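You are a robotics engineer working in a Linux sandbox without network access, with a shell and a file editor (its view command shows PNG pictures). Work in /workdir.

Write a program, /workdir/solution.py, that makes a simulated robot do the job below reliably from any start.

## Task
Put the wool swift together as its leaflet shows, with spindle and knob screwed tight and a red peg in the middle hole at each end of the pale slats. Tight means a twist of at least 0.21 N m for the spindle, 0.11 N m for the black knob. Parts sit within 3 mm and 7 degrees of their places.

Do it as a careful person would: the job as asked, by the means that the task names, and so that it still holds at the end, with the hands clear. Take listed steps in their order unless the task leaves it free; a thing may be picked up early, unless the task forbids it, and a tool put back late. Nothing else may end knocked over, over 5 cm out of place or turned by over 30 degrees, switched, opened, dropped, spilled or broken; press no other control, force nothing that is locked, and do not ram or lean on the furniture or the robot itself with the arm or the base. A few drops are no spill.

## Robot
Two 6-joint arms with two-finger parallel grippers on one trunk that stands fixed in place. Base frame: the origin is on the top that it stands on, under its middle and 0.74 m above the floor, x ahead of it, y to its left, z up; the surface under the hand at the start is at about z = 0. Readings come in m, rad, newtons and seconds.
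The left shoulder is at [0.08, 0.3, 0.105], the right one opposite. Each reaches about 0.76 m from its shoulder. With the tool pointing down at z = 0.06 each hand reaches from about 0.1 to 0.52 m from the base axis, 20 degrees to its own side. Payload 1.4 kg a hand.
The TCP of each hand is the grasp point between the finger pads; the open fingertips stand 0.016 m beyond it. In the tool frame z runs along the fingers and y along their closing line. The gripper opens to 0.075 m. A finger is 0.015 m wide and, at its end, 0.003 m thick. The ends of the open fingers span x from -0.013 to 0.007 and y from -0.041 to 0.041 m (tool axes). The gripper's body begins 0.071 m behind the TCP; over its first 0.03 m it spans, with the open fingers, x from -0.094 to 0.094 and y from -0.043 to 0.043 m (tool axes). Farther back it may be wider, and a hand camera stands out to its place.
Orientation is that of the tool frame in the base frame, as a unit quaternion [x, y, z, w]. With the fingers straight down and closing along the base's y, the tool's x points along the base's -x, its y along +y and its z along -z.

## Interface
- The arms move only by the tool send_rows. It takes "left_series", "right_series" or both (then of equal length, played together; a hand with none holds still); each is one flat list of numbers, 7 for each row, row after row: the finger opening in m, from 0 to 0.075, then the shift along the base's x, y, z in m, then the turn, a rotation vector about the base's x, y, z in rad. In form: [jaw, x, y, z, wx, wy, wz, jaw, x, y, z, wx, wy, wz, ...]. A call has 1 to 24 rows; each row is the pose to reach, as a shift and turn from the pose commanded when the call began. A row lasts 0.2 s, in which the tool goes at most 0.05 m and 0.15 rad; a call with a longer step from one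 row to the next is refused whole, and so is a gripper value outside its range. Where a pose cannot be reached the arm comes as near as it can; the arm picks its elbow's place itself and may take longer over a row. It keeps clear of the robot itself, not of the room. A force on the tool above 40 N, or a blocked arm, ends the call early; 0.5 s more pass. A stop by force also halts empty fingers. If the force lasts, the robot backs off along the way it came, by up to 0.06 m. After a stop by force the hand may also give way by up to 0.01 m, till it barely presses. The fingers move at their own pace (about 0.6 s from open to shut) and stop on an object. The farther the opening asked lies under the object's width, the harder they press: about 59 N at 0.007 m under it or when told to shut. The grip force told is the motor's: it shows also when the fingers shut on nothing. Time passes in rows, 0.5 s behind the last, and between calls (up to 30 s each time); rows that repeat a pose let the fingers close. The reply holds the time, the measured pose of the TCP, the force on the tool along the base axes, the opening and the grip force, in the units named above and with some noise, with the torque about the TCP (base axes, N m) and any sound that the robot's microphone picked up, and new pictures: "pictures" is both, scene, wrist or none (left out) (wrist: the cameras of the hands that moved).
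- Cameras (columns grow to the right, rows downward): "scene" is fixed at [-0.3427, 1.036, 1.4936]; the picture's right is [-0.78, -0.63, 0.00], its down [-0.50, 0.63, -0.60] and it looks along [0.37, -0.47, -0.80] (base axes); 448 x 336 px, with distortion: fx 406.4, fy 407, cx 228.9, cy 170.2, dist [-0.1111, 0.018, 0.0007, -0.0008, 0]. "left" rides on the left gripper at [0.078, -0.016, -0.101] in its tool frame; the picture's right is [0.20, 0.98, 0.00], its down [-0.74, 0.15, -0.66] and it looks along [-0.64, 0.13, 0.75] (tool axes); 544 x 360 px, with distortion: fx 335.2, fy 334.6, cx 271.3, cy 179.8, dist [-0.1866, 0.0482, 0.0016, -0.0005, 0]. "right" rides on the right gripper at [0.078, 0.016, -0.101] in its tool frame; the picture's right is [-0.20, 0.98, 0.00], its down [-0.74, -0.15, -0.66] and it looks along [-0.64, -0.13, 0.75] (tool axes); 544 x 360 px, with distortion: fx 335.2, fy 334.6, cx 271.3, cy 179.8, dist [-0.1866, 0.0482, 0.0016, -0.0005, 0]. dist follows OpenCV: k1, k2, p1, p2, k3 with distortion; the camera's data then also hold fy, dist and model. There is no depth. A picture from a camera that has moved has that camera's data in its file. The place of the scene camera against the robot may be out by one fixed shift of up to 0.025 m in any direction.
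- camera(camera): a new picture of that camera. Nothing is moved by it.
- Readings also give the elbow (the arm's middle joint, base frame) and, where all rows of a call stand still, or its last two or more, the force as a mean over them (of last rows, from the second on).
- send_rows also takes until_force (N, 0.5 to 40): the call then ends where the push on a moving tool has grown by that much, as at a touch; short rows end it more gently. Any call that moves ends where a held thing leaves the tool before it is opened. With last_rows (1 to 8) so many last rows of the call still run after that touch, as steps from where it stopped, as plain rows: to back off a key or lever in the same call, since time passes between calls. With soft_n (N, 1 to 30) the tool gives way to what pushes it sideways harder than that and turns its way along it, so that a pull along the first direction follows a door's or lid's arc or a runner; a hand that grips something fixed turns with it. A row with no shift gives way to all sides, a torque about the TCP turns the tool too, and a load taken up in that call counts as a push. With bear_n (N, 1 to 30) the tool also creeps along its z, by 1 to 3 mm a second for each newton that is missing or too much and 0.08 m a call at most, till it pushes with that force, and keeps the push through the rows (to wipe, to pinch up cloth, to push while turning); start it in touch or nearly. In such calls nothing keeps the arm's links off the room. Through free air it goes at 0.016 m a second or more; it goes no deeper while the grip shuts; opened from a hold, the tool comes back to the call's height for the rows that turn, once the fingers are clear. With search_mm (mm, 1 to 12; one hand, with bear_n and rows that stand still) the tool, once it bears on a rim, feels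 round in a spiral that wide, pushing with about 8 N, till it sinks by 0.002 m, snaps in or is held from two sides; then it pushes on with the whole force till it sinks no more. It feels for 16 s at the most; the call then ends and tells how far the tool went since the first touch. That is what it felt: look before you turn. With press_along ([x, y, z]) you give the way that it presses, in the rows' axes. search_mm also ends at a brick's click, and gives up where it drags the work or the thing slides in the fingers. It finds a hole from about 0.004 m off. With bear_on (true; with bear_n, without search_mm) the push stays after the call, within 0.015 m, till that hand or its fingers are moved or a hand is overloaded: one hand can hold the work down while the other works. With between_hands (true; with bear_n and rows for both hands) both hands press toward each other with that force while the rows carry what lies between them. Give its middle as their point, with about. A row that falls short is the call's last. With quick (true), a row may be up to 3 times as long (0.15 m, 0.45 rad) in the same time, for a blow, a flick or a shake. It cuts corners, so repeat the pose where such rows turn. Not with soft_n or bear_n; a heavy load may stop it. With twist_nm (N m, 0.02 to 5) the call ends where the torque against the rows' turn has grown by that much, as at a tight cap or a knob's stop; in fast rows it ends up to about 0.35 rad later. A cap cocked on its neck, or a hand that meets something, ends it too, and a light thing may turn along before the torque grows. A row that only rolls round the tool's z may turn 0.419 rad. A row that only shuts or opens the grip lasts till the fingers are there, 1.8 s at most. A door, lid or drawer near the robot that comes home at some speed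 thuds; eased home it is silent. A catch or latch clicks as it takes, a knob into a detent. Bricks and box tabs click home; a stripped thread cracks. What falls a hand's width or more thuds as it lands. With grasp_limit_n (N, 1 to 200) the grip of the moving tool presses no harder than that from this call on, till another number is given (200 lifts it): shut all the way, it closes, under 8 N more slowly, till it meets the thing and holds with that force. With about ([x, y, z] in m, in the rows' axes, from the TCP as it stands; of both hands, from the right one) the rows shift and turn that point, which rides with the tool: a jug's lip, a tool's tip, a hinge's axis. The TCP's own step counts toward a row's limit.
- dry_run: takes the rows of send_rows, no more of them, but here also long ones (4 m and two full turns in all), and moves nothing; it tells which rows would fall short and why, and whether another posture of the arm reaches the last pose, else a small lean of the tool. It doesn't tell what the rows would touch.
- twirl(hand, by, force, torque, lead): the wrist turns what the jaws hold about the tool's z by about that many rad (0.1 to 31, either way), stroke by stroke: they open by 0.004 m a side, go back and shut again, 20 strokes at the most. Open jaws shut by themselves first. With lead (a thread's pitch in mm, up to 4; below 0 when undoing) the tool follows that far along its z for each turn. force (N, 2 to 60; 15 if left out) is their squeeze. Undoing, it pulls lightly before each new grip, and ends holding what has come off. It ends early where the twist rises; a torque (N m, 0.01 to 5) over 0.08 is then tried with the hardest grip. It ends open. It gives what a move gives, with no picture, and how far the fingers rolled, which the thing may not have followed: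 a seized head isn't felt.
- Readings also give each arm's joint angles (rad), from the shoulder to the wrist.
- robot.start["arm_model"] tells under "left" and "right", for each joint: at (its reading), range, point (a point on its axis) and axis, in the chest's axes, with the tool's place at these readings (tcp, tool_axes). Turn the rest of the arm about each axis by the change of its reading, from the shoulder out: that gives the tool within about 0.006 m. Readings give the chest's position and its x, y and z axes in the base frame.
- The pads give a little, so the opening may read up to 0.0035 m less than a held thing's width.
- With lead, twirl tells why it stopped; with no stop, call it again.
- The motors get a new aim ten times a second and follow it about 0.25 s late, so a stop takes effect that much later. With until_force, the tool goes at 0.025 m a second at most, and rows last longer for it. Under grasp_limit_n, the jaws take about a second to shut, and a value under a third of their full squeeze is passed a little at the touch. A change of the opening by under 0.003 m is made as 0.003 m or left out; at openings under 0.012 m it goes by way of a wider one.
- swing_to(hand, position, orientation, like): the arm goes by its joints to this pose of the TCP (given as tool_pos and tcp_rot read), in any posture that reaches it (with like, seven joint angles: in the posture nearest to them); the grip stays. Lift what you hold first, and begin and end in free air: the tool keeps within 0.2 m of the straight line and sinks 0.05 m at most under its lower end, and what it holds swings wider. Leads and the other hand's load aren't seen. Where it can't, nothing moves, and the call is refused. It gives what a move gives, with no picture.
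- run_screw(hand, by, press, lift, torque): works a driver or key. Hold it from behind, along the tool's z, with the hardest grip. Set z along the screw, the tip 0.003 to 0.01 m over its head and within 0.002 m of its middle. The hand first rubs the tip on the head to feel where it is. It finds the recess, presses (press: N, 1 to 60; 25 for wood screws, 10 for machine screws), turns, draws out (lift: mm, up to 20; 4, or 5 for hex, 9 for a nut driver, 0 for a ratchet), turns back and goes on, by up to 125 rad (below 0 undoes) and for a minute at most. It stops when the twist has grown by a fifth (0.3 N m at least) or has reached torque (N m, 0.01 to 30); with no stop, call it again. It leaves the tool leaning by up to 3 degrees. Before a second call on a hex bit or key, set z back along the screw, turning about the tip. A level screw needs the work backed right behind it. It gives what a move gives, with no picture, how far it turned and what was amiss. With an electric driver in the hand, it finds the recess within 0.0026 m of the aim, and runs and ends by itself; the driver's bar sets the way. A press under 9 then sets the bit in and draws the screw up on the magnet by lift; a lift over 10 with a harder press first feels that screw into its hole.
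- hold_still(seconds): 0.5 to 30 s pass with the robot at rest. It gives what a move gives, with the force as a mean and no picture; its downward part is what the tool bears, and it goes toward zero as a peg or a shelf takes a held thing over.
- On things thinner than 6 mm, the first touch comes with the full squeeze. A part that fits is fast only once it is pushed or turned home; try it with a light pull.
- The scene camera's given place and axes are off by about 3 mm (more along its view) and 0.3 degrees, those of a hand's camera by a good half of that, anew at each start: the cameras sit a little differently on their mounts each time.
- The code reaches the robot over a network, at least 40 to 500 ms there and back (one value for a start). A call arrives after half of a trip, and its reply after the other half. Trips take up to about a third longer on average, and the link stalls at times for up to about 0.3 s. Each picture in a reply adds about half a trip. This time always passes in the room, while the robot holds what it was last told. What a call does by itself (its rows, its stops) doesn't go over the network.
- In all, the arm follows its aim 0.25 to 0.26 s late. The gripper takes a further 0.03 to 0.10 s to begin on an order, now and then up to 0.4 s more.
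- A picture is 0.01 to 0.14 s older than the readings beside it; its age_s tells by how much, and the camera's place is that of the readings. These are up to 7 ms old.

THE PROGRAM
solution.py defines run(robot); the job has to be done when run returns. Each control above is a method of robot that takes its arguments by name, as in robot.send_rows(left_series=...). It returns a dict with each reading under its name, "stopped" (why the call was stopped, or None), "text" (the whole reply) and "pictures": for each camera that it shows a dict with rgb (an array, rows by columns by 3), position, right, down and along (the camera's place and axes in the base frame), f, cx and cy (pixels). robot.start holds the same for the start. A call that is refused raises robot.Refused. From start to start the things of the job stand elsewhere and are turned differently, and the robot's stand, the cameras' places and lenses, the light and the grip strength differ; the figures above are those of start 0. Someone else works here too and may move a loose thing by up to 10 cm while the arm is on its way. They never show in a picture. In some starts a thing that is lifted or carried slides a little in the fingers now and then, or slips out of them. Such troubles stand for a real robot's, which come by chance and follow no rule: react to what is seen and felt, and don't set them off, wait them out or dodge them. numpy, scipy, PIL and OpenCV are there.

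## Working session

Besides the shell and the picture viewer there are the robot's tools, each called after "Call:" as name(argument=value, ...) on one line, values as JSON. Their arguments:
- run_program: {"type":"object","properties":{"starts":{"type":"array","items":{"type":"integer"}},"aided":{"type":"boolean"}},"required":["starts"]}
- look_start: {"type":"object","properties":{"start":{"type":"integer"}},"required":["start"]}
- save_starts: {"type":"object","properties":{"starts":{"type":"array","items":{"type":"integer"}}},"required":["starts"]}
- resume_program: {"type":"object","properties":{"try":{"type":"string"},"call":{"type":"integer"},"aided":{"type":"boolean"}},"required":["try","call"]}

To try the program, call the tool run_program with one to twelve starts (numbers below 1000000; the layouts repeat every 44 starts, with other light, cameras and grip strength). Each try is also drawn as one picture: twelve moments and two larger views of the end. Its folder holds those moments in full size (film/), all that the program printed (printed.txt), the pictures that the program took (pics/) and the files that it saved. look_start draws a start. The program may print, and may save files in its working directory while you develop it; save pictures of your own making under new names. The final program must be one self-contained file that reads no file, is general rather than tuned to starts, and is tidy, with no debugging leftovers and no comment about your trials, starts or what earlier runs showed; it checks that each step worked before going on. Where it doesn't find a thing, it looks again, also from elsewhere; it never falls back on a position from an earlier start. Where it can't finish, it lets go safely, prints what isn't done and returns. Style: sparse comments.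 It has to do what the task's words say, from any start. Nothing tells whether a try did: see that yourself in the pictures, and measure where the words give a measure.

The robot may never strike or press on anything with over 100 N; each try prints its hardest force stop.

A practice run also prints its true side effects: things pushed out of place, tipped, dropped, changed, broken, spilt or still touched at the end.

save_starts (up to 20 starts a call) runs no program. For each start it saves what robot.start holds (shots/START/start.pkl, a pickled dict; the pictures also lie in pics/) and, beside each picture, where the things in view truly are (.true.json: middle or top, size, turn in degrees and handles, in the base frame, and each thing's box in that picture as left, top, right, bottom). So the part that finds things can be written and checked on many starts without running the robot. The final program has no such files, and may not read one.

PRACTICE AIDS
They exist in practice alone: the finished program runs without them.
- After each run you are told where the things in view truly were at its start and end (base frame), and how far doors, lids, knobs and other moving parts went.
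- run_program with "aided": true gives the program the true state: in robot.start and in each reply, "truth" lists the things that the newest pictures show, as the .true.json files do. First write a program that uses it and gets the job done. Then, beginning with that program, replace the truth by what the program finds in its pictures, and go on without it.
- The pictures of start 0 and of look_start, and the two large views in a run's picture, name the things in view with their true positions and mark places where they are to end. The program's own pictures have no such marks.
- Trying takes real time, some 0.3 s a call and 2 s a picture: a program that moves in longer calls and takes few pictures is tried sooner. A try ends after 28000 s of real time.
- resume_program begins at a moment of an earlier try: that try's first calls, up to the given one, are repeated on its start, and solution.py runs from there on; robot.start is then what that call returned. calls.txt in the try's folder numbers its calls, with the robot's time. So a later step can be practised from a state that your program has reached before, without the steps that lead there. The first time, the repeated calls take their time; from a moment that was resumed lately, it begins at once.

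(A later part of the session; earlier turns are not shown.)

```bash
cd /workdir && cat src/04_vision.py src/05_world.py
```

```text
# ---------------------------------------------------------------- pictures

# Warmth, greenness and lightness against the table's: where each begins, holds and ends.
COLOURS = {
    "table": [(-0.3, -0.15, 0.14, 0.26), (-0.07, -0.04, 0.04, 0.07), (-1.0, -0.75, 8, 9)],
    "pale": [(0.35, 0.55, 1.2, 1.5), (-0.05, -0.01, 0.12, 0.2), (-9, -8, 8, 9)],
    "dark": [(0.25, 0.42, 1.1, 1.3), (-0.2, -0.14, -0.04, -0.01), (-9, -8, 0, 0.3)],
    "red": [(0.5, 0.7, 8, 9), (-9, -8, -0.19, -0.12), (-9, -8, 8, 9)],
    "white": [(0.1, 0.19, 0.48, 0.6), (-0.12, -0.07, 0.05, 0.1), (-0.45, -0.1, 8, 9)],
    "black": [(-0.3, -0.1, 0.35, 0.5), (-0.12, -0.07, 0.05, 0.1), (-9, -8, -0.7, -0.4)],
}


def ramp(x, zero, one):
    return np.clip((x - zero) / (one - zero), 0, 1)


def hidden(solids, P, slack=0.0):
    """Which points lie behind one of the convex solids, all in camera axes."""
    if not len(solids) or not len(P):
        return np.zeros(len(P), bool)
    rate = (solids[..., :3] @ P.T).astype(np.float32)
    t = -solids[..., 3:].astype(np.float32) / np.where(abs(rate) < 1e-9, 1e-9, rate)
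    enter, leave = np.where(rate < 0, t, 0).max(1), np.where(rate < 0, 1, t).min(1)
    return ((np.minimum(leave, 1) - np.maximum(enter, 0)) * norm(P, axis=1) > slack).any(0)


def lookup(image, u, mode=cv2.INTER_LINEAR):
    u = u.astype(np.float32)
    return cv2.remap(image, u[..., 0], u[..., 1], mode, borderMode=cv2.BORDER_REPLICATE)


class View:
    """A picture with its lens, its edges by direction, and its colours as judged against the table."""

    def __init__(self, picture):
        self.rgb = picture["rgb"]
        self.f = np.array([picture["f"], picture.get("fy", picture["f"])])
        self.c = np.array([picture["cx"], picture["cy"]])
        self.k = np.array(picture.get("dist", np.zeros(5)), float)
        self.size = np.array(self.rgb.shape[1::-1])
        axes = np.array([picture["right"], picture["down"], picture["along"]]).T
        self.given = pose(picture["position"], Rotation.from_matrix(axes).as_matrix())

    def pixels(self, P):
        z = np.maximum(P[..., 2], 1e-4)
        x, y, k = P[..., 0] / z, P[..., 1] / z, self.k
        r = np.minimum(x * x + y * y, 3)
        g = 1 + r * (k[0] + r * (k[1] + r * k[4]))
        return np.stack([x * g + 2 * k[2] * x * y + k[3] * (r + 2 * x * x),
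                         y * g + k[2] * (r + 2 * y * y) + 2 * k[3] * x * y], -1) * self.f + self.c

    def rays(self, u):
        K = np.array([(self.f[0], 0, self.c[0]), (0, self.f[1], self.c[1]), (0, 0, 1)])
        flat_rays = cv2.undistortPoints(np.array(u, float).reshape(-1, 1, 2), K, self.k)[:, 0]
        return np.c_[flat_rays, np.ones(len(flat_rays))]

    def shows(self, P, margin=3):
        u = self.pixels(P)
        return (P[..., 2] > 0.03) & ((u > margin) & (u < self.size - 1 - margin)).all(-1)

    def develop(self, camera, solids, usual=None):
        """Works out edges and colours; the table is the bluest on its plane, or what is like its usual tone."""
        L = np.log(cv2.GaussianBlur(self.rgb, (0, 0), 0.8).astype(np.float32) + 8)
        L = L @ np.array([(1, -0.5, 1 / 3), (0, 1, 1 / 3), (-1, -0.5, 1 / 3)], np.float32)
        u = np.mgrid[0:self.size[0]:4, 0:self.size[1]:4].T
        self.open = 1 - hidden(self.hand, self.rays(u)).reshape(u.shape[:2]).astype(np.float32)
        self.open = cv2.erode(self.open, np.ones((3, 3)))
        u = u[1::3, 1::3].reshape(-1, 2)
        rays = self.rays(u)
        P = rays * (camera[2, 3] / np.maximum(-rays @ camera[2, :3], 1e-3))[:, None]
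        spot = apply(camera, P)
        clear = (abs(spot[:, 0] - 0.28) < 0.33) & (abs(spot[:, 1]) < 0.65) & ~hidden(solids, P)
        tones = L[u[:, 1], u[:, 0]][clear if clear.sum() > 30 else slice(None)]
        tones = tones[tones[:, 2] >= np.percentile(tones[:, 2], 15)]
        if usual is None:
            tones = tones[tones[:, 0] <= np.percentile(tones[:, 0], 60)]
        else:
            tones = np.vstack([tones[(abs(tones - usual) < (0.08, 0.04, 0.6)).all(1)]] + [usual] * 25)
        self.table = np.median(tones, 0)
        self.tones = L - self.table
        self.image = self.rgb.astype(np.float32) * (140 / np.exp(self.table[2]))
        self.colours = {}
        smooth = cv2.GaussianBlur(self.image, (0, 0), 1.2)
        gx, gy = cv2.Sobel(smooth, -1, 1, 0) / 8, cv2.Sobel(smooth, -1, 0, 1) / 8
        xx, xy, yy = (cv2.transform(g, np.ones((1, 3))) for g in (gx * gx, gx * gy, gy * gy))
        maps = []
        for a in np.arange(8) * np.pi / 8:
            along = np.maximum(xx * np.cos(a) ** 2 + xy * np.sin(2 * a) + yy * np.sin(a) ** 2, 0)
            excess = np.sqrt(along) - np.sqrt(np.maximum(xx + yy - along, 0))
            maps.append(cv2.GaussianBlur(ramp(excess, 1, 9).astype(np.float32), (0, 0), 1.3))
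        self.directed = (np.array(maps) * 255).astype(np.uint8)

    def colour(self, name):
        if name not in self.colours:
            self.colours[name] = np.prod([ramp(tone, *limits[:2]) * ramp(tone, *limits[:1:-1]) for tone, limits
                                          in zip(cv2.split(self.tones), COLOURS[name])], 0)
        return self.colours[name]

    def nearest_edges(self, u, n, reach):
        """Offset and strength of the clearest edge across each point, along its normal n."""
        s = np.arange(-reach - 1, reach + 1.1, 0.5)
        along = u[:, None] + n[:, None] * s[:, None]
        profile = sum(lookup(self.image, along + n[:, None, ::-1] * (o, -o), cv2.INTER_CUBIC)
                      for o in (-1, 0, 1)) / 3
        g, s = norm(profile[:, 2:] - profile[:, :-2], axis=2), s[2:-2]
        peak = g[:, 1:-1] * ((g[:, 1:-1] >= g[:, :-2]) & (g[:, 1:-1] > g[:, 2:]))
        k = np.argmax(np.minimum(peak, 40 + 0.1 * peak) * np.exp(-0.7 * (s / reach) ** 2), 1)
        i = np.arange(len(u))
        a, b, c = g[i, k], g[i, k + 1], g[i, k + 2]
        return s[k] + np.clip(0.25 * (a - c) / np.minimum(a - 2 * b + c, -1e-6), -0.5, 0.5), peak[i, k]


class Sighting:
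    """How a shape at the pose T, in camera axes, should look in a view."""

    def __init__(self, view, shape, T, solids):
        self.view, self.shape, self.solids = view, shape, solids
        self.place(T)

    def place(self, T):
        E, rim = self.shape.outline(inv(T)[:3, 3])
        keep = np.flatnonzero(self.view.shows(apply(T, E[:, :3])))
        P = apply(T, E[keep, :3])
        keep = keep[~hidden(self.shape.solids @ inv(T), P, 0.001) & ~hidden(self.solids, P, 0.0005)]
        self.share, self.count = len(keep) / max(len(E), 1), len(keep)
        self.E, self.rim = E[keep], rim[keep]
        self.project(T)

    def project(self, T):
        self.T, E = T, self.E
        P = apply(T, E[:, :3])
        self.u = self.view.pixels(P)
        J = np.stack([(self.view.pixels(P + T[:3, i] * 1e-6) - self.u) * 1e6 for i in range(3)], -1)
        self.J = np.concatenate([J, np.cross(E[:, None, :3], J)], -1)
        n = unit(np.einsum("nij,nj->ni", J, E[:, 3:6]))[:, ::-1] * (1, -1)
        outward = np.einsum("ni,nij,nj->n", n, J, E[:, 6:9] + E[:, 9:12])
        self.n = np.where(outward[:, None] < 0, -n, n)

    def search(self, cov, rng):
        """Tries many poses within the covariance and returns the most promising offsets."""
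        pick = np.linspace(0, self.count - 1, min(self.count, 120)).astype(int)
        u, n, J, rim = self.u[pick], self.n[pick], self.J[pick], (self.rim * self.E[:, 13])[pick]
        direction = np.round(np.arctan2(n[:, 1], n[:, 0]) / np.pi * 8).astype(int) % 8
        root, tint = np.linalg.cholesky(cov), self.view.colour(self.shape.colour)
        J = J @ root
        scale = np.sqrt((J ** 2).sum((1, 2)).mean())
        if scale < 1.5:
            return [np.zeros(6)]
        gentle = np.linalg.cholesky(np.linalg.inv(np.eye(6) + np.einsum("nij,nik->jk", J, J) / len(J) / 4))
        z = rng.normal(0, 1.2, (int(np.clip(8 * scale ** 2, 200, 3000)), 6))
        for width in (2, 1.2, 0.7, 0):
            at = u + np.einsum("nij,kj->kni", J, z, optimize=True)
            x, y = np.clip(np.round(at), 0, self.view.size - 1).astype(int).transpose(2, 0, 1)
            contrast = lookup(tint, at - 2 * n) - 0.6 * lookup(tint, at + 3 * n)
            score = self.view.directed[direction, y, x].mean(1) / 255 - 0.006 * (z ** 2).sum(1)
            z = z[np.argsort(-score - 0.4 * contrast @ rim / (rim.sum() + 5))[:30]]
            if width:
                z = np.vstack([z, np.repeat(z, 12, 0) + rng.normal(0, width, (360, 6)) @ gentle.T])
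        return [root @ z[0], np.zeros(6)]

    def fit(self, cov, offset):
        """Draws the shape onto the edges near it; blur and facets may swell its outline."""
        T0, stiffness = self.T, np.diag(np.r_[np.zeros(6), 1 / 0.25 ** 2, 1 / 0.0003 ** 2])
        stiffness[:6, :6] = np.linalg.inv(cov)
        T, swell, self.support = T0 @ twist(offset), np.zeros(2), 0
        for reach in (4, 3, 2, 2):
            self.project(T) if reach != 3 else self.place(T)
            if self.count < 12:
                return self
            d, strength = self.view.nearest_edges(self.u, self.n, reach)
            A = np.einsum("ni,nij->nj", self.n, self.J)
            A = np.c_[A, self.rim, (A[:, :2] * unit(self.E[:, :2])).sum(1) * self.E[:, 14]]
            x, gone = np.r_[np.zeros(6), swell], np.r_[untwist(inv(T0) @ T), 0, 0]
            for cut in (1.5, 1, 0.7, 0.5, 0.5):
                near = np.clip(1 - ((d - A @ x) / (cut * reach)) ** 2, 0, 1) ** 2
                w = ramp(strength, 4, 25) * near
                H = A.T @ (A * w[:, None])
                x = np.linalg.solve(H + stiffness, A.T @ (w * d) - stiffness @ gone)
            T, swell = T @ twist(x[:6]), x[6:]
        self.information = H[:6, :6] - H[:6, 6:] @ np.linalg.solve((H + stiffness)[6:, 6:], H[6:, :6])
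        self.hits, self.errors = ramp(strength, 3, 9) * (abs(d - A @ x) < 0.9), d - A @ x
        self.project(T)
        gone = untwist(inv(T0) @ T)
        self.surprise = gone @ stiffness[:6, :6] @ gone
        rim = self.rim * self.E[:, 13]
        inside = lookup(self.view.colour(self.shape.colour), (self.u - 2 * self.n)[None])[0]
        self.tint = (inside @ rim + 1) / (rim.sum() + 1)
        self.support = np.average(self.hits, weights=1 + self.rim)
        return self


def grade(fit):
    return fit.support + 0.3 * fit.tint - 0.003 * fit.surprise


def match(view, shape, T, cov, solids, rng):
    """The best fit of a shape within the covariance of the pose T, or None if it is out of sight."""
    sighting = Sighting(view, shape, T, solids)
    if sighting.count < 16:
        return None
    fits = [copy.copy(sighting).fit(cov, offset) for offset in sighting.search(cov, rng)]
    fits = [fit for fit in fits if fit.support]
    return max(fits, key=grade, default=None)
# ---------------------------------------------------------------- what is where

class Filter:
    """One Kalman filter over the errors of both arms, their cameras and every part."""

    def __init__(self):
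        self.P, self.nodes = np.zeros((0, 0)), []

    def enter(self, node, cov):
        node.filter, node.at = self, slice(len(self.P), len(self.P) + len(cov))
        self.P = block_diag(self.P, cov)
        self.nodes.append(node)

    def relative(self, node, to):
        """The pose of a node in the axes of another or of the base, and how it depends on the errors."""
        if to is None:
            return node.T, node.gain()
        T = inv(to.T) @ node.T
        return T, node.gain() - adjoint(inv(T)) @ to.gain()

    def covariance(self, node, to):
        G = self.relative(node, to)[1]
        return G @ self.P @ G.T + 1e-12 * np.eye(6)

    def update(self, node, to, found, information):
        """Takes in a fit that has already weighed the prior against its information."""
        G = self.relative(node, to)[1]
        PG, S = self.P @ G.T, self.covariance(node, to)
        for _ in range(2):
            step = PG @ np.linalg.solve(S, untwist(inv(self.relative(node, to)[0]) @ found))
            for other in self.nodes:
                other.shift(step[other.at])
        S = S + np.diag(spread(0.06, 0.04) ** 2)
        self.P = self.P - PG @ np.linalg.solve(np.eye(6) + information @ S, information) @ PG.T
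        self.P = (self.P + self.P.T) / 2

    def expect(self, node, to, T, sd):
        """Takes in that a node has the pose T, as far as the deviations sd say."""
        now, information = self.relative(node, to)[0], np.diag(1 / np.square(sd))
        weight = information + np.linalg.inv(self.covariance(node, to))
        self.update(node, to, now @ twist(np.linalg.solve(weight, information @ untwist(inv(now) @ T))),
                    information)

    def mix(self, rows, G, noise=0.0):
        """Replaces some errors by a mix of the others, plus fresh noise."""
        F = np.eye(len(self.P))
        F[rows] = G
        self.P = F @ self.P @ F.T
        self.P[rows, rows] += noise


class Body:
    """A rigid thing that rests on the table, rides on another thing or is held in a hand."""

    def __init__(self, filter, name, shape=None):
        self.name, self.shape = name, shape
        self.parent, self.local = None, np.eye(4)
        self.known, self.misses, self.sightings = False, 0, 0
        filter.enter(self, np.zeros((6, 6)))

    @property
    def T(self):
        return self.local if self.parent is None else self.parent.T @ self.local

    def gain(self):
        G = np.zeros((6, len(self.filter.P)))
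        G[:, self.at] = np.eye(6)
        return G if self.parent is None else G + adjoint(inv(self.local)) @ self.parent.gain()

    def shift(self, step):
        self.local = self.local @ twist(step)

    def attach(self, parent):
        self.local, G = self.filter.relative(self, parent)
        self.parent = parent
        self.filter.mix(self.at, G)

    def noise(self, sd, axes):
        """A covariance along the axes of a frame, as one along this body's own."""
        A = adjoint(pose(R=self.T[:3, :3].T @ axes[:3, :3]))
        return A @ np.diag(np.square(sd)) @ A.T

    def loosen(self, sd, axes=np.eye(4)):
        self.filter.P[self.at, self.at] += self.noise(sd, axes)

    def reset(self, parent, local, sd):
        self.parent, self.local, self.known, self.misses = parent, local, True, 0
        self.filter.mix(self.at, 0, self.noise(sd, np.eye(4) if parent is None else parent.T))

    def root(self):
        return self.parent.root() if isinstance(self.parent, Body) else self


class Arm:
    """An arm whose true posture differs from its readings by errors that the cameras reveal."""

    # The errors: the foot's pose, then for each joint an offset, a scale, give under the
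    # hand's weight, backlash, and a wobble that is new after each move.
    WOBBLE = np.array([3.0, 1.4, 0.8, 1.6, 2.2, 5.0]) * MM
    SPREAD = np.r_[1.5, 1.5, 2, 9, 9, 9, 7, 7, 7, 40, 40, 40, np.full(6, 5), 0, 1.5, 1.5, 10, 15, 10,
                   1.5, 0.5, 1.5, 1.5, 2.5, 3, WOBBLE / MM] * MM

    def __init__(self, filter, name, start):
        self.name, self.side = name, SIDES[name]
        self.errors, self.play = np.zeros(len(self.SPREAD)), np.zeros(6)
        self.errors[[2, 24]] = 0.002, -0.002
        self.q = self.home = self.angles(start)
        # At the start the fingertips are nearly where they are read, whatever the angles' errors.
        tip, tied = forward(self.side, self.q)[:3, 3], np.eye(len(self.SPREAD))
        tied[:3, 3:6] = np.cross(tip - foot(self.side), np.eye(3)).T
        tied[:3, 6:12] = -jacobian(self.side, self.q, tip)[:3]
        filter.enter(self, tied * self.SPREAD ** 2 @ tied.T)
        self.camera, self.load, self.table_tone = Body(filter, name + " camera"), None, None

    def angles(self, reply):
        q = np.array(reply[self.name + "_joint angles"])[[0, 1, 3, 4, 5, 6]]
        q = (q - np.pi / 2 * np.array([0, 0, 1, 1, 1, 0])) * (-self.side, 1, 1, 1, self.side, self.side)
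        tip = forward(self.side, q)[:3, 3]
        J = jacobian(self.side, q, tip)[:3]
        return q + J.T @ np.linalg.solve(J @ J.T + 0.01 * np.eye(3), reply[self.name + "_tool_pos"] - tip)

    def read(self, reply):
        q = self.angles(reply)
        self.play = np.clip(self.play + (q - self.q) / 0.004, -1, 1)
        kept, rows = np.exp(-abs(q - self.q) / 0.05), slice(self.at.stop - 6, self.at.stop)
        self.errors[-6:] *= kept
        self.filter.mix(rows, np.eye(len(self.filter.P))[rows] * kept[:, None],
                        np.diag(self.WOBBLE ** 2 * (1 - kept ** 2)))
        self.q, self.gap = q, reply[self.name + "_finger_gap"]
        self.grip, self.force = reply[self.name + "_grasp_force"], np.array(reply[self.name + "_wrist_force"])
        self.shift(0)

    def terms(self, q):
        weight = -12 * jacobian(self.side, q, apply(forward(self.side, q), (-0.04, 0, -0.13)))[2]
        return np.array([np.ones(6), q - self.home, weight, self.play, np.ones(6)])

    def bend(self, q):
        return (self.terms(q) * self.errors[6:].reshape(-1, 6)).sum(0)

    def shift(self, step):
        self.errors = self.errors + step
        self.stand = pose(foot(self.side)) @ twist(self.errors[:6]) @ pose(-foot(self.side))
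        self.posture = self.q + self.bend(self.q)
        self.T, self.sensitivity = self.stand @ forward(self.side, self.posture), None

    def solve(self, T):
        return inverse(self.side, inv(self.stand) @ T)

    def leeway(self, q):
        return leeway(q - self.posture + self.q)

    def limbs(self):
        F = self.stand @ frames(self.side, self.posture)
        return [(UPPER_ARM, F[2]), (FOREARM, F[3]), (HAND, F[6])]

    def solids(self):
        """What the arm hides from the other arm's camera."""
        (_, elbow), (_, wrist), _ = self.limbs()
        return np.vstack([UPPER_ARM.solids @ inv(elbow), FOREARM.solids @ inv(wrist),
                          np.vstack([HAND.solids[:2], hand_solids(self.gap)]) @ inv(self.T)])

    def gain(self):
        if self.sensitivity is None:
            T = forward(self.side, self.posture)
            J = adjoint(pose(R=T[:3, :3].T)) @ jacobian(self.side, self.posture, T[:3, 3])
            self.sensitivity = np.hstack([adjoint(inv(T) @ pose(foot(self.side)))]
                                         + [J * term for term in self.terms(self.q)])
        G = np.zeros((6, len(self.filter.P)))
        G[:, self.at] = self.sensitivity
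        return G


FREE = 10.0
PUSH = np.array([0.005, 0.005, 0.0003, 0.003, 0.003, 0.04])
SLIDE = np.array([0.003, 0.0005, 0.003, 0.02, 0.08, 0.02])
ON_TABLE = np.array([0.02, 0.02, 0.0001, 0.001, 0.001, 0.1])


class World(Filter):
    """The arms and the things on the table, kept up to date from the hand cameras."""

    def __init__(self, start):
        super().__init__()
        self.rng = np.random.default_rng(0)
        self.arms = [Arm(self, name, start) for name in SIDES]
        self.base, self.cross = Body(self, "base slat", BASE), Body(self, "cross slat", CROSS)
        self.lower, self.upper = Body(self, "lower pale slat", LOWER), Body(self, "upper pale slat", UPPER)
        self.spindle, self.knob = Body(self, "spindle", SPINDLE), Body(self, "knob", KNOB)
        self.discs = [Body(self, "disc", DISC) for _ in range(2)]
        self.pegs = [Body(self, "peg", PEG) for _ in range(4)]
        self.block, self.leaflet = Body(self, "block", BLOCK), Body(self, "leaflet", LEAFLET)
        self.heights, self.clutter = None, None
        self.read(start)
        for arm in self.arms:
            mount = inv(forward(arm.side, arm.q)) @ View(start["pictures"][arm.name]).given
            arm.camera.reset(arm, mount, np.zeros(6))
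            arm.camera.loosen(np.r_[1.1 * MM, 1.1 * MM, 2.2 * MM, np.ones(3) * 0.2 * DEG], arm.camera.T)

    def read(self, reply):
        self.reply = reply
        for arm in self.arms:
            arm.read(reply)

    def other(self, arm):
        return self.arms[arm is self.arms[0]]

    def bodies(self):
        return [node for node in self.nodes if isinstance(node, Body) and node.shape and node.known]

    def boxes(self, but=()):
        return [box for body in self.bodies() if body not in but for box in body.shape.placed(body.T)]

    def tidy(self, body=None):
        """Takes a body that has turned up out of the clutter, and works out the distances to the rest."""
        if self.heights is not None:
            if body:
                self.heights[clearance(TABLE[::2, ::2], body.shape.placed(body.T)) < 0.025] = 0
            full = self.heights[..., None] >= np.arange(CELL / 2, 0.28, 2 * CELL)
            self.clutter = ndimage.distance_transform_edt(~full, 2 * CELL) - CELL

    def hiders(self, view, but=None):
        """The solids that may hide something in a view, in its camera's axes."""
        return np.vstack([view.hand] + [body.shape.solids @ inv(body.T) @ view.T
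                                        for body in self.bodies() if body is not but])

    def develop(self, arm, picture):
        view = View(picture)
        view.arm, view.reply = arm, self.reply
        self.situate(view)
        view.develop(view.T, self.hiders(view), arm.table_tone)
        return view

    def situate(self, view):
        """Gives a view the present estimate of its camera's pose."""
        camera = view.arm.camera
        view.T, view.doubt = camera.T, self.covariance(camera, None)
        view.hand = np.vstack([hand_solids(view.arm.gap) @ camera.local, self.other(view.arm).solids() @ view.T])

    def gauge(self, view):
        """Places the camera on the hand by the outline of its empty fingers."""
        arm, camera = view.arm, view.arm.camera
        fit = match(view, fingers(arm.gap), inv(camera.local), self.covariance(arm, camera),
                    view.hand[:0], self.rng)
        if fit and fit.support > 0.7:
            self.update(arm, camera, fit.T, fit.information)
            self.situate(view)
        return fit

    def spot(self, view, body):
        """Fits a body where it is believed to be, or nearby if it has been pushed or has slid in the fingers."""
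        def attempt():
            return match(view, body.shape, inv(view.T) @ body.T, self.covariance(body, view.arm.camera),
                         self.hiders(view, body), self.rng)

        fit, root, firm = attempt(), body.root(), self.P.copy()
        if fit and fit.count > 40 and (fit.support < 0.8 or fit.surprise > 30) and body is not self.leaflet:
            root.loosen(*((SLIDE, root.parent.T) if root.parent else (PUSH,)))
            again = attempt()
            if again and again.support > 0.75 and again.tint > 0.5 and grade(again) > grade(fit) + 0.1:
                again.moved = True
                return again
            self.P = firm
        return fit

    def observe(self, view):
        """Fits all known things that the view should show, the plainest first; returns the good fits."""
        camera, waiting, seen = view.arm.camera, [], {}
        view.fits = {}
        self.situate(view)
        for body in self.bodies():
            T = inv(view.T) @ body.T
            if view.shows(apply(T, body.shape.balls[:, :3]), -20).any():
                waiting.append((Sighting(view, body.shape, T, view.hand).count, body))
        for _, body in sorted(waiting, key=lambda entry: -entry[0]):
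            fit = view.fits[body] = self.spot(view, body)
            if fit and fit.support > 0.55 and (fit.tint > 0.4 or fit.support > 0.8) and fit.surprise < 50:
                self.update(body, camera, fit.T, fit.information)
                view.T, seen[body] = camera.T, fit
                body.misses, body.sightings = 0, body.sightings + 1
            elif fit and fit.share > 0.3:
                body.misses += 1
        self.situate(view)
        return seen
```

```bash
cd /workdir && cat src/06_find.py src/07_plan.py
```

```text
# ---------------------------------------------------------------- finding things anew

CELL = 0.004
TABLE = np.stack(np.meshgrid(np.arange(-0.06, 0.76, CELL), np.arange(-0.72, 0.84, CELL), [0], indexing="ij"), -1)[:, :, 0]


def stencil(points, yaw):
    """Weights that answer to a patch of this outline, seen from above, and to its surroundings."""
    corners = (points @ turn(Z * yaw).T)[:, 1::-1] / CELL
    half = np.ceil(abs(corners).max(0)).astype(int) + 4
    patch = np.zeros(2 * half[::-1] + 1, np.uint8)
    cv2.fillConvexPoly(patch, cv2.convexHull(np.round((corners + half) * 8).astype(np.int32)), 1, shift=3)
    away = cv2.distanceTransform(1 - patch, cv2.DIST_L2, 3)
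    border = (away > 1.2) & (away < 4)
    return (patch / patch.sum() - border / border.sum()).astype(np.float32)


def guesses(world, shape, rest, views):
    """Places on the table where the colours suggest this shape, the likeliest first."""
    points = apply(rest, shape.edges[shape.edges[:, 13] > 0, :3])
    points = points[points[:, 2] < 0.05]
    size = np.ptp(points, axis=0)[:2]
    yaws = np.arange(0, np.pi, 0.02 / size.max()) if size.max() > 0.05 else [0]
    stencils = [(yaw, stencil(points, yaw)) for yaw in (np.arange(-2, 3) * 0.04 if shape is LEAFLET else yaws)]
    found = []
    for view in views:
        P = apply(inv(view.T), TABLE + Z * points[:, 2].mean() * (shape is not LEAFLET))
        seen = view.shows(P) & (lookup(view.open, view.pixels(P) / 4) > 0.9)
        if not seen.any():
            continue
        crop = tuple(slice(i.min(), i.max() + 1) for i in np.nonzero(seen))
        image = ((lookup(view.colour(shape.colour), view.pixels(P[crop])) - 0.4) * seen[crop]).astype(np.float32)
        scores = np.array([cv2.filter2D(image, -1, weights, borderType=cv2.BORDER_CONSTANT) for _, weights in stencils])
        best = scores.max(0)
        i, j = np.nonzero((best == cv2.dilate(best, np.ones((9, 9)))) & (best > 0.28))
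        free = ~hidden(world.hiders(view)[len(view.hand):], P[crop][i, j])
        found += [(best[a, b], view, flat(*TABLE[crop][a, b, :2], stencils[scores[:, a, b].argmax()][0]))
                  for a, b in zip(i[free], j[free])]
    return [guess[1:] for guess in sorted(found, key=lambda guess: -guess[0])]


def merit(fit):
    """How much a fit speaks for or against a thing being there."""
    if fit is None:
        return 0
    score = np.sqrt(fit.count) * (fit.support - 0.65 - 0.5 * max(0.8 - fit.tint, 0))
    return score if score > 0 else max(score, -3) * ramp(fit.share, 0.15, 0.6)


def vet(world, shape, options, views, first=None):
    """Fits the likeliest of some poses in one view and hears the others on it: its merit and pose."""
    def fit(view, T, sd):
        A, relative = adjoint(pose(R=T[:3, :3].T)), inv(view.T) @ T
        B = adjoint(inv(relative))
        cov = A @ np.diag(np.square(sd)) @ A.T + B @ view.doubt @ B.T * (0.2 if view is first else 2)
        return match(view, shape, relative, cov, world.hiders(view), world.rng)

    T, score = options[0], 0
    if first:
        best = max((fit(first, T, (0.006, 0.006, 0.001, 0.01, 0.01, 0.12)) for T in options), key=merit)
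        if merit(best) <= 0:
            return 0, None
        T, score = first.T @ best.T, merit(best)
        nearest = min(options, key=lambda option: norm(option - T))
        spot = first.T[:3, 3] + (T - first.T)[:3, 3] * (nearest - first.T)[2, 3] / (T - first.T)[2, 3]
        T = pose(spot, between(T[:3, :3] @ nearest[2, :3], Z) @ T[:3, :3])
    return score + sum(merit(fit(view, T, spread(1.5, 1.5))) for view in views if view is not first), T


def find(world, bodies, views, near=None):
    """Looks on the table for those of the bodies, all of one outline, whose place is not known."""
    missing = [body for body in bodies if not body.known]
    if not missing:
        return
    shapes, tried, verdicts = list(dict.fromkeys(body.shape for body in missing)), [], []
    for rest in shapes[0].rests:
        turns = {SPINDLE: 12, PEG: 2}.get(shapes[0], 1)
        for view, T in guesses(world, shapes[0], rest, views):
            close = [good for spot, good in tried if norm(spot - T[:3, 3]) < 0.03]
            if any(close) or len(close) > 1 or len(tried) > 30:
                continue
            options = [T @ flat(0, 0, 2 * np.pi * k / turns) @ rest for k in range(turns)]
            results = [(*vet(world, shape, options, views, view), shape) for shape in shapes]
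            verdicts += [result for result in results if result[0] > 0.8]
            tried.append((T[:3, 3], max(result[0] for result in results) > 0.8))
        tried.clear()
    world.verdicts = verdicts
    if near is not None:
        verdicts = [(score - 8 * norm(T[:2, 3] - near[:2]), T, shape) for score, T, shape in verdicts]
    for _, T, shape in sorted(verdicts, key=lambda verdict: -verdict[0]):
        body = next((body for body in missing if body.shape is shape and not body.known), None)
        if body and clearance(apply(T, shape.balls[:, :3]), world.boxes()).mean() > 0.008:
            body.reset(None, T, ON_TABLE + (body is world.spindle) * spread(5, 4))
            world.tidy(body)


def find_stood(world, body, places, views):
    """Looks for a body in the likeliest of some holes of the block."""
    score, place = max(((vet(world, body.shape, [world.block.T @ place], views)[0], place) for place in places),
                       key=lambda entry: entry[0])
    if score > 0.8:
        body.reset(world.block, place, spread(0.6, 2))


def survey_clutter(world, views):
    """How high other things stand on the table: the space that no view sees the table through."""
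    floor = TABLE[::2, ::2]
    heights = np.zeros(floor.shape[:2])
    i, j = np.indices(heights.shape).reshape(2, -1)
    for z in np.arange(CELL, 0.2, 2 * CELL):
        foreign = np.zeros(len(i))
        for view in views:
            if len(i):
                P = apply(inv(view.T), floor[i, j] + Z * z)
                u = view.pixels(P)[None]
                seen = view.shows(P) & (lookup(view.open, u / 4)[0] > 0.9)
                keep = ~seen | (lookup(view.colour("table"), u)[0] < 0.5)
                i, j, foreign, seen, P = i[keep], j[keep], foreign[keep], seen[keep], P[keep]
                foreign[seen] += ~hidden(world.hiders(view) - (0, 0, 0, 0.008), P[seen] * 2)
        i, j = i[foreign > 0], j[foreign > 0]
        heights[i, j] = z
    return heights


def find_pegs(world, views):
    """Finds which way round the block lies, and the pegs and spindle that stand in it."""
    ways = [world.block.T @ flat(0, 0, yaw) for yaw in (0, np.pi)]
    world.block.local = max(ways, key=lambda T: sum(vet(world, PEG, [T @ hole], views)[0] for hole in BLOCK_PEGS[2:]))
    for peg, hole in zip(world.pegs, BLOCK_PEGS):
        peg.reset(world.block, hole, spread(0.4, 1))
# ---------------------------------------------------------------- planning

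# Rows of balls across a finger: z, radius, the x of the rearmost, how many.
FINGER = [(14.4, 1.5, -3, 3), (8, 2, -9, 3), (0, 2.7, -16, 4), (-10, 3.8, -25, 5), (-22, 6.5, -32, 5),
          (-36, 9.5, -40, 4), (-54, 12.5, -50, 4)]
REACH = np.array([0.4, 0.4, 0.35, 0.25, 0.2, 0.17])


def hand_balls(side, gap):
    balls = [(x, s * (gap / MM / 2 + r), z, r + max(-z, 0) / 20) for s in (-1, 1)
             for z, r, back, n in FINGER for x in np.linspace(back, 6.5 - r, n)]
    balls += [(x, y, -85, 22) for x in (-77, -54, -31, -9) for y in (-30, 0, 30)]
    balls += [(-44, 0, -120, 40), (-44, 0, -165, 42), (78, -16 * side, -101, 23), (60, -12 * side, -118, 26),
              (25, -6 * side, -120, 26)]
    return np.array(balls) * MM


class Space:
    """The obstacles for one arm."""

    def __init__(self, world, arm, but=(), extra=()):
        self.arm, self.clutter = arm, world.clutter
        self.boxes = world.boxes(but) + STAND.placed(np.eye(4)) + list(extra)
        self.neighbour = [box for shape, T in world.other(arm).limbs() for box in shape.placed(T)]
        self.wall = world.leaflet.T[0, 3] + 0.195 if world.leaflet.known else 0.64

    def distance(self, P, boxes):
        low, high = P.reshape(-1, 3).min(0), P.reshape(-1, 3).max(0)
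        boxes = [box for box in boxes if norm(np.clip(inv(box[0])[:3, 3], low, high) - inv(box[0])[:3, 3])
                 < norm(box[1]) + 0.08]
        d = np.minimum(clearance(P, boxes), self.wall - P[..., 0])
        if self.clutter is not None:
            cell = np.moveaxis((P - TABLE[0, 0] - Z * CELL) / (2 * CELL), -1, 0)
            d = np.minimum(d, ndimage.map_coordinates(self.clutter, cell, order=1, mode="nearest"))
        return d

    def room(self, q, balls, others=True, floor=0.0):
        """The least distance to an obstacle in each posture, for the arm and the balls at its tool."""
        F = self.arm.stand @ frames(self.arm.side, q)

        def at(i, points):
            return points @ F[:, i, :3, :3].transpose(0, 2, 1) + F[:, i, None, :3, 3]

        hand = at(6, balls[:, :3])
        links = np.hstack([at(2, np.outer([0, -0.06, -0.12], Z)), at(3, np.outer(np.arange(5) * -0.05, X))])
        P, radii = np.hstack([hand, links]), np.r_[balls[:, 3], np.full(8, 0.048)]
        d = np.minimum(self.distance(P, self.boxes + self.neighbour * others), P[..., 2] - floor) - radii
        own = clearance((hand - F[:, 2, None, :3, 3]) @ F[:, 2, :3, :3], UPPER_ARM.placed(np.eye(4)))
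        return np.minimum(d.min(1), (own - balls[:, 3]).min(1))

    def route(self, goal, balls, rng):
        """Postures that lead to the goal in straight joint moves, as wide of things as its ends allow."""
        ends = np.array([self.arm.posture, goal])
        tight = self.room(ends, balls) - 0.002

        def free(q):
            away = norm((q[:, None] - ends) * REACH, axis=2)
            return self.room(q, balls) >= np.minimum((tight + 0.25 * np.maximum(away - 0.01, 0)).min(1), margin)

        def joined(a, b):
            q = np.linspace(a, b, 3 + int(norm((a - b) * REACH) / 0.008))
            return free(q[2::5]).all() and free(q).all()

        def length(*path):
            return norm(np.diff(path, axis=0) * REACH, axis=1).sum()

        for margin, scatter in ((0.022, 0.15), (0.014, 0.3), (0.006, 0.5)):
            if joined(*ends):
                return list(ends)
            n = 400
            via = ends[0] + np.clip(rng.uniform(-0.4, 1.4, (n, 1)), 0, 1) * (ends[1] - ends[0])
            via += rng.normal(0, scatter, (n, 6)) * rng.uniform(0, 1, (n, 1))
            via += rng.uniform(0, 1, (n, 1)) * rng.uniform((0, -0.7, -0.4, 0, 0, 0), (0, 0, 0.2, 0.5, 0, 0), (n, 6))
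            via = via[self.arm.leeway(via) > 0.06]
            firsts, lasts = [], []
            for q in sorted(via[free(via)], key=lambda q: length(ends[0], q, ends[1]))[::2][:70]:
                firsts += [q] * bool(joined(ends[0], q))
                lasts += [q] * bool(joined(q, ends[1]))
                if firsts and lasts and firsts[-1] is lasts[-1]:
                    return [ends[0], q, ends[1]]
            paths = sorted(([ends[0], a, b, ends[1]] for a in firsts for b in lasts), key=lambda path: length(*path))
            for path in paths[:60]:
                if joined(path[1], path[2]):
                    return path
        raise Blocked("there is no free way for the %s arm" % self.arm.name)


def vantages(world, arm, point, distance, but=()):
    """Postures from which the hand camera has a free view of a point, each with its cost and line of sight."""
    grid = np.array(list(itertools.product(np.arange(24) * np.pi / 12, (0.2, 0.45, 0.7, 0.9, 1.1),
                                           distance * np.array([1, 1.15, 1.3, 1.5, 1.8]))))
    tools = np.array([pose(R=downward(yaw, lean - 0.45)) for yaw, lean, _ in grid])
    sights = tools[:, :3, :3] @ arm.camera.local[:3, :3] @ unit(np.array([0, -0.25, 1]))
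    eyes = point - sights * grid[:, 2:]
    tools[:, :3, 3] = eyes - tools[:, :3, :3] @ arm.camera.local[:3, 3]
    q = arm.solve(tools)
    ok = np.flatnonzero(arm.leeway(q) > 0.1)
    ok = ok[Space(world, arm, [arm.load]).room(q[ok], hand_balls(arm.side, 0.075)) > 0.03] if len(ok) else ok
    solids = np.vstack([world.other(arm).solids()] + [body.shape.solids @ inv(body.T)
                                                      for body in world.bodies() if body not in but])
    around = point + np.vstack([AROUND[::2] * 0.012, (0, 0, 0), Z * 0.015])
    costs = [grid[i, 2] / distance + 3 * hidden(solids @ pose(eyes[i]), around - eyes[i], 0.002).mean()
             + 0.3 * abs(grid[i, 1] - 0.8) + 0.3 * norm((q[i] - arm.posture) * REACH) for i in ok]
    return [(costs[k], q[ok[k]], sights[ok[k]]) for k in np.argsort(costs)]


Grasp = namedtuple("Grasp", "tool width cost")
Hold = namedtuple("Hold", "cost arm grasp pick place gap")


def grasps(shape):
    """Tool poses in a part's axes, with the width between the fingers and a cost."""
    def at(x, z, pitch, depth, width, cost, yaw=0.0):
        return Grasp(pose((x * MM, 0, z * MM), downward(yaw, pitch)) @ pose(-Z * depth * MM), width * MM, cost)

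    if shape is DISC:
        return [at(0, z, pitch, 12, 40, 2 * abs(pitch - 0.1)) for pitch, z in
                ((0, 5.8), (0.2, 6.3), (0.4, 6.8), (0.6, 7), (0.8, 7), (-0.25, 6.8))]
    if shape is KNOB:
        return [at(0, 19, pitch, 8, 32, 2 * abs(pitch)) for pitch in (0, 0.2, 0.4, 0.6, 0.8, -0.3, -0.8, 1.57, -1.57)]
    if shape is SPINDLE:
        return [at(0, z, pitch, depth, width, cost + 0.5 * abs(pitch - 0.3))
                for z, depth, width, cost in ((28, 6, 32, 0), (58, 7, 10, 1))
                for pitch in np.r_[-3, -2.5, -2, -1.57, -1.2, -1, -0.85, -0.7, -0.5, 0, 0.3, 0.5, 0.7, 0.85, 1, 1.2, 1.57, 2]]
    if shape is PEG:
        return [at(0, z, pitch, depth, 16, abs(z - 60) / 40 + abs(pitch - 0.8) + depth / 10)
                for z, depth in ((50, 0), (65, 0), (80, 0), (60, 11))
                for pitch in (0, 0.3, 0.55, 0.8, 1.0, 1.25, 1.57, -0.8, -1.57)]
    return [at(x, 9, pitch, 9.5 + 5 * abs(pitch), 34, cost + 1.5 * abs(pitch - 0.1))
            for x, cost in ((33, 0), (55, 0.6), (80, 2), (0, 0.5), (-45, 1.5))
            for pitch in (0, 0.2, 0.4, 0.6, -0.25)]


def spins(shape, T):
    """The poses that a part cannot be told from T in; a lying one keeps a level y among them."""
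    if not len(shape.flanks):
        return np.array([T, T @ flat(0, 0, np.pi)])
    return np.array([T @ flat(0, 0, np.arctan2(T[2, 1], T[2, 0]) + a) for a in np.arange(24) * np.pi / 12])


BACK = 0.045


def rate(space, body, T, lift):
    """For each grasp of a part at the pose T: the cost, tool pose and jaw opening of the best way to take it."""
    arm, options = space.arm, grasps(body.shape)
    tools = spins(body.shape, T)[None] @ np.array([grasp.tool for grasp in options])[:, None]
    q = arm.solve(np.array([tools, tools @ pose(-Z * BACK / 2), tools @ pose(-Z * BACK),
                            raised(tools, lift / 2), raised(tools, lift)]))
    leeways = arm.leeway(q).min(0)
    strain = 3 * ramp(leeways, 0.3, 0.05) + 0.15 * q[0, ..., 5] ** 2 + 0.8 * q[0, ..., 4] ** 2
    strain += 12 * np.maximum(norm(tools[..., :2, 3] - foot(arm.side)[:2], axis=-1) - 0.45, 0)
    costs, gaps = np.full(leeways.shape, np.inf), np.zeros(leeways.shape)
    widths = np.array([grasp.width for grasp in options])
    near = copy.copy(space)
    near.boxes = space.boxes + body.shape.placed(T)
    for width, (spare, cost) in itertools.product(set(widths), ((0.02, 0), (0.011, 0.8))):
        i, j = np.nonzero((leeways > 0.05) & (widths == width)[:, None] & (costs > strain + cost + 0.5))
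        if len(i):
            balls = hand_balls(arm.side, width + spare)
            room = near.room(q[:3, i, j].reshape(-1, 6), balls, False, -0.004).reshape(3, -1)
            lifted = space.room(q[3:, i, j].reshape(-1, 6), balls, False, -0.004).reshape(2, -1)
            room = np.minimum(room.min(0), lifted.min(0))
            low = (balls[:, :3] @ tools[i, j, 2, :3].T + tools[i, j, 2, 3] - balls[:, 3:]).min(0)
            total = np.where((room > 0.0012) & (low > 0.0008), strain[i, j] + cost + 4 * ramp(room, 0.005, 0), np.inf)
            gaps[i, j] = np.where(total < costs[i, j], width + spare, gaps[i, j])
            costs[i, j] = np.minimum(total, costs[i, j])
    best, each = costs.argmin(1), np.arange(len(options))
    return costs[each, best], tools[each, best], gaps[each, best]


def holds(space, body, picks, places):
    """The ways for one arm to take a part from one rated pose to another, the best first."""
    found = [Hold(picks[0][i] + places[0][i] + grasp.cost, space.arm, grasp, picks[1][i], places[1][i], picks[2][i])
             for i, grasp in enumerate(grasps(body.shape))]
    return sorted((hold for hold in found if np.isfinite(hold.cost)), key=lambda hold: hold.cost)
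```

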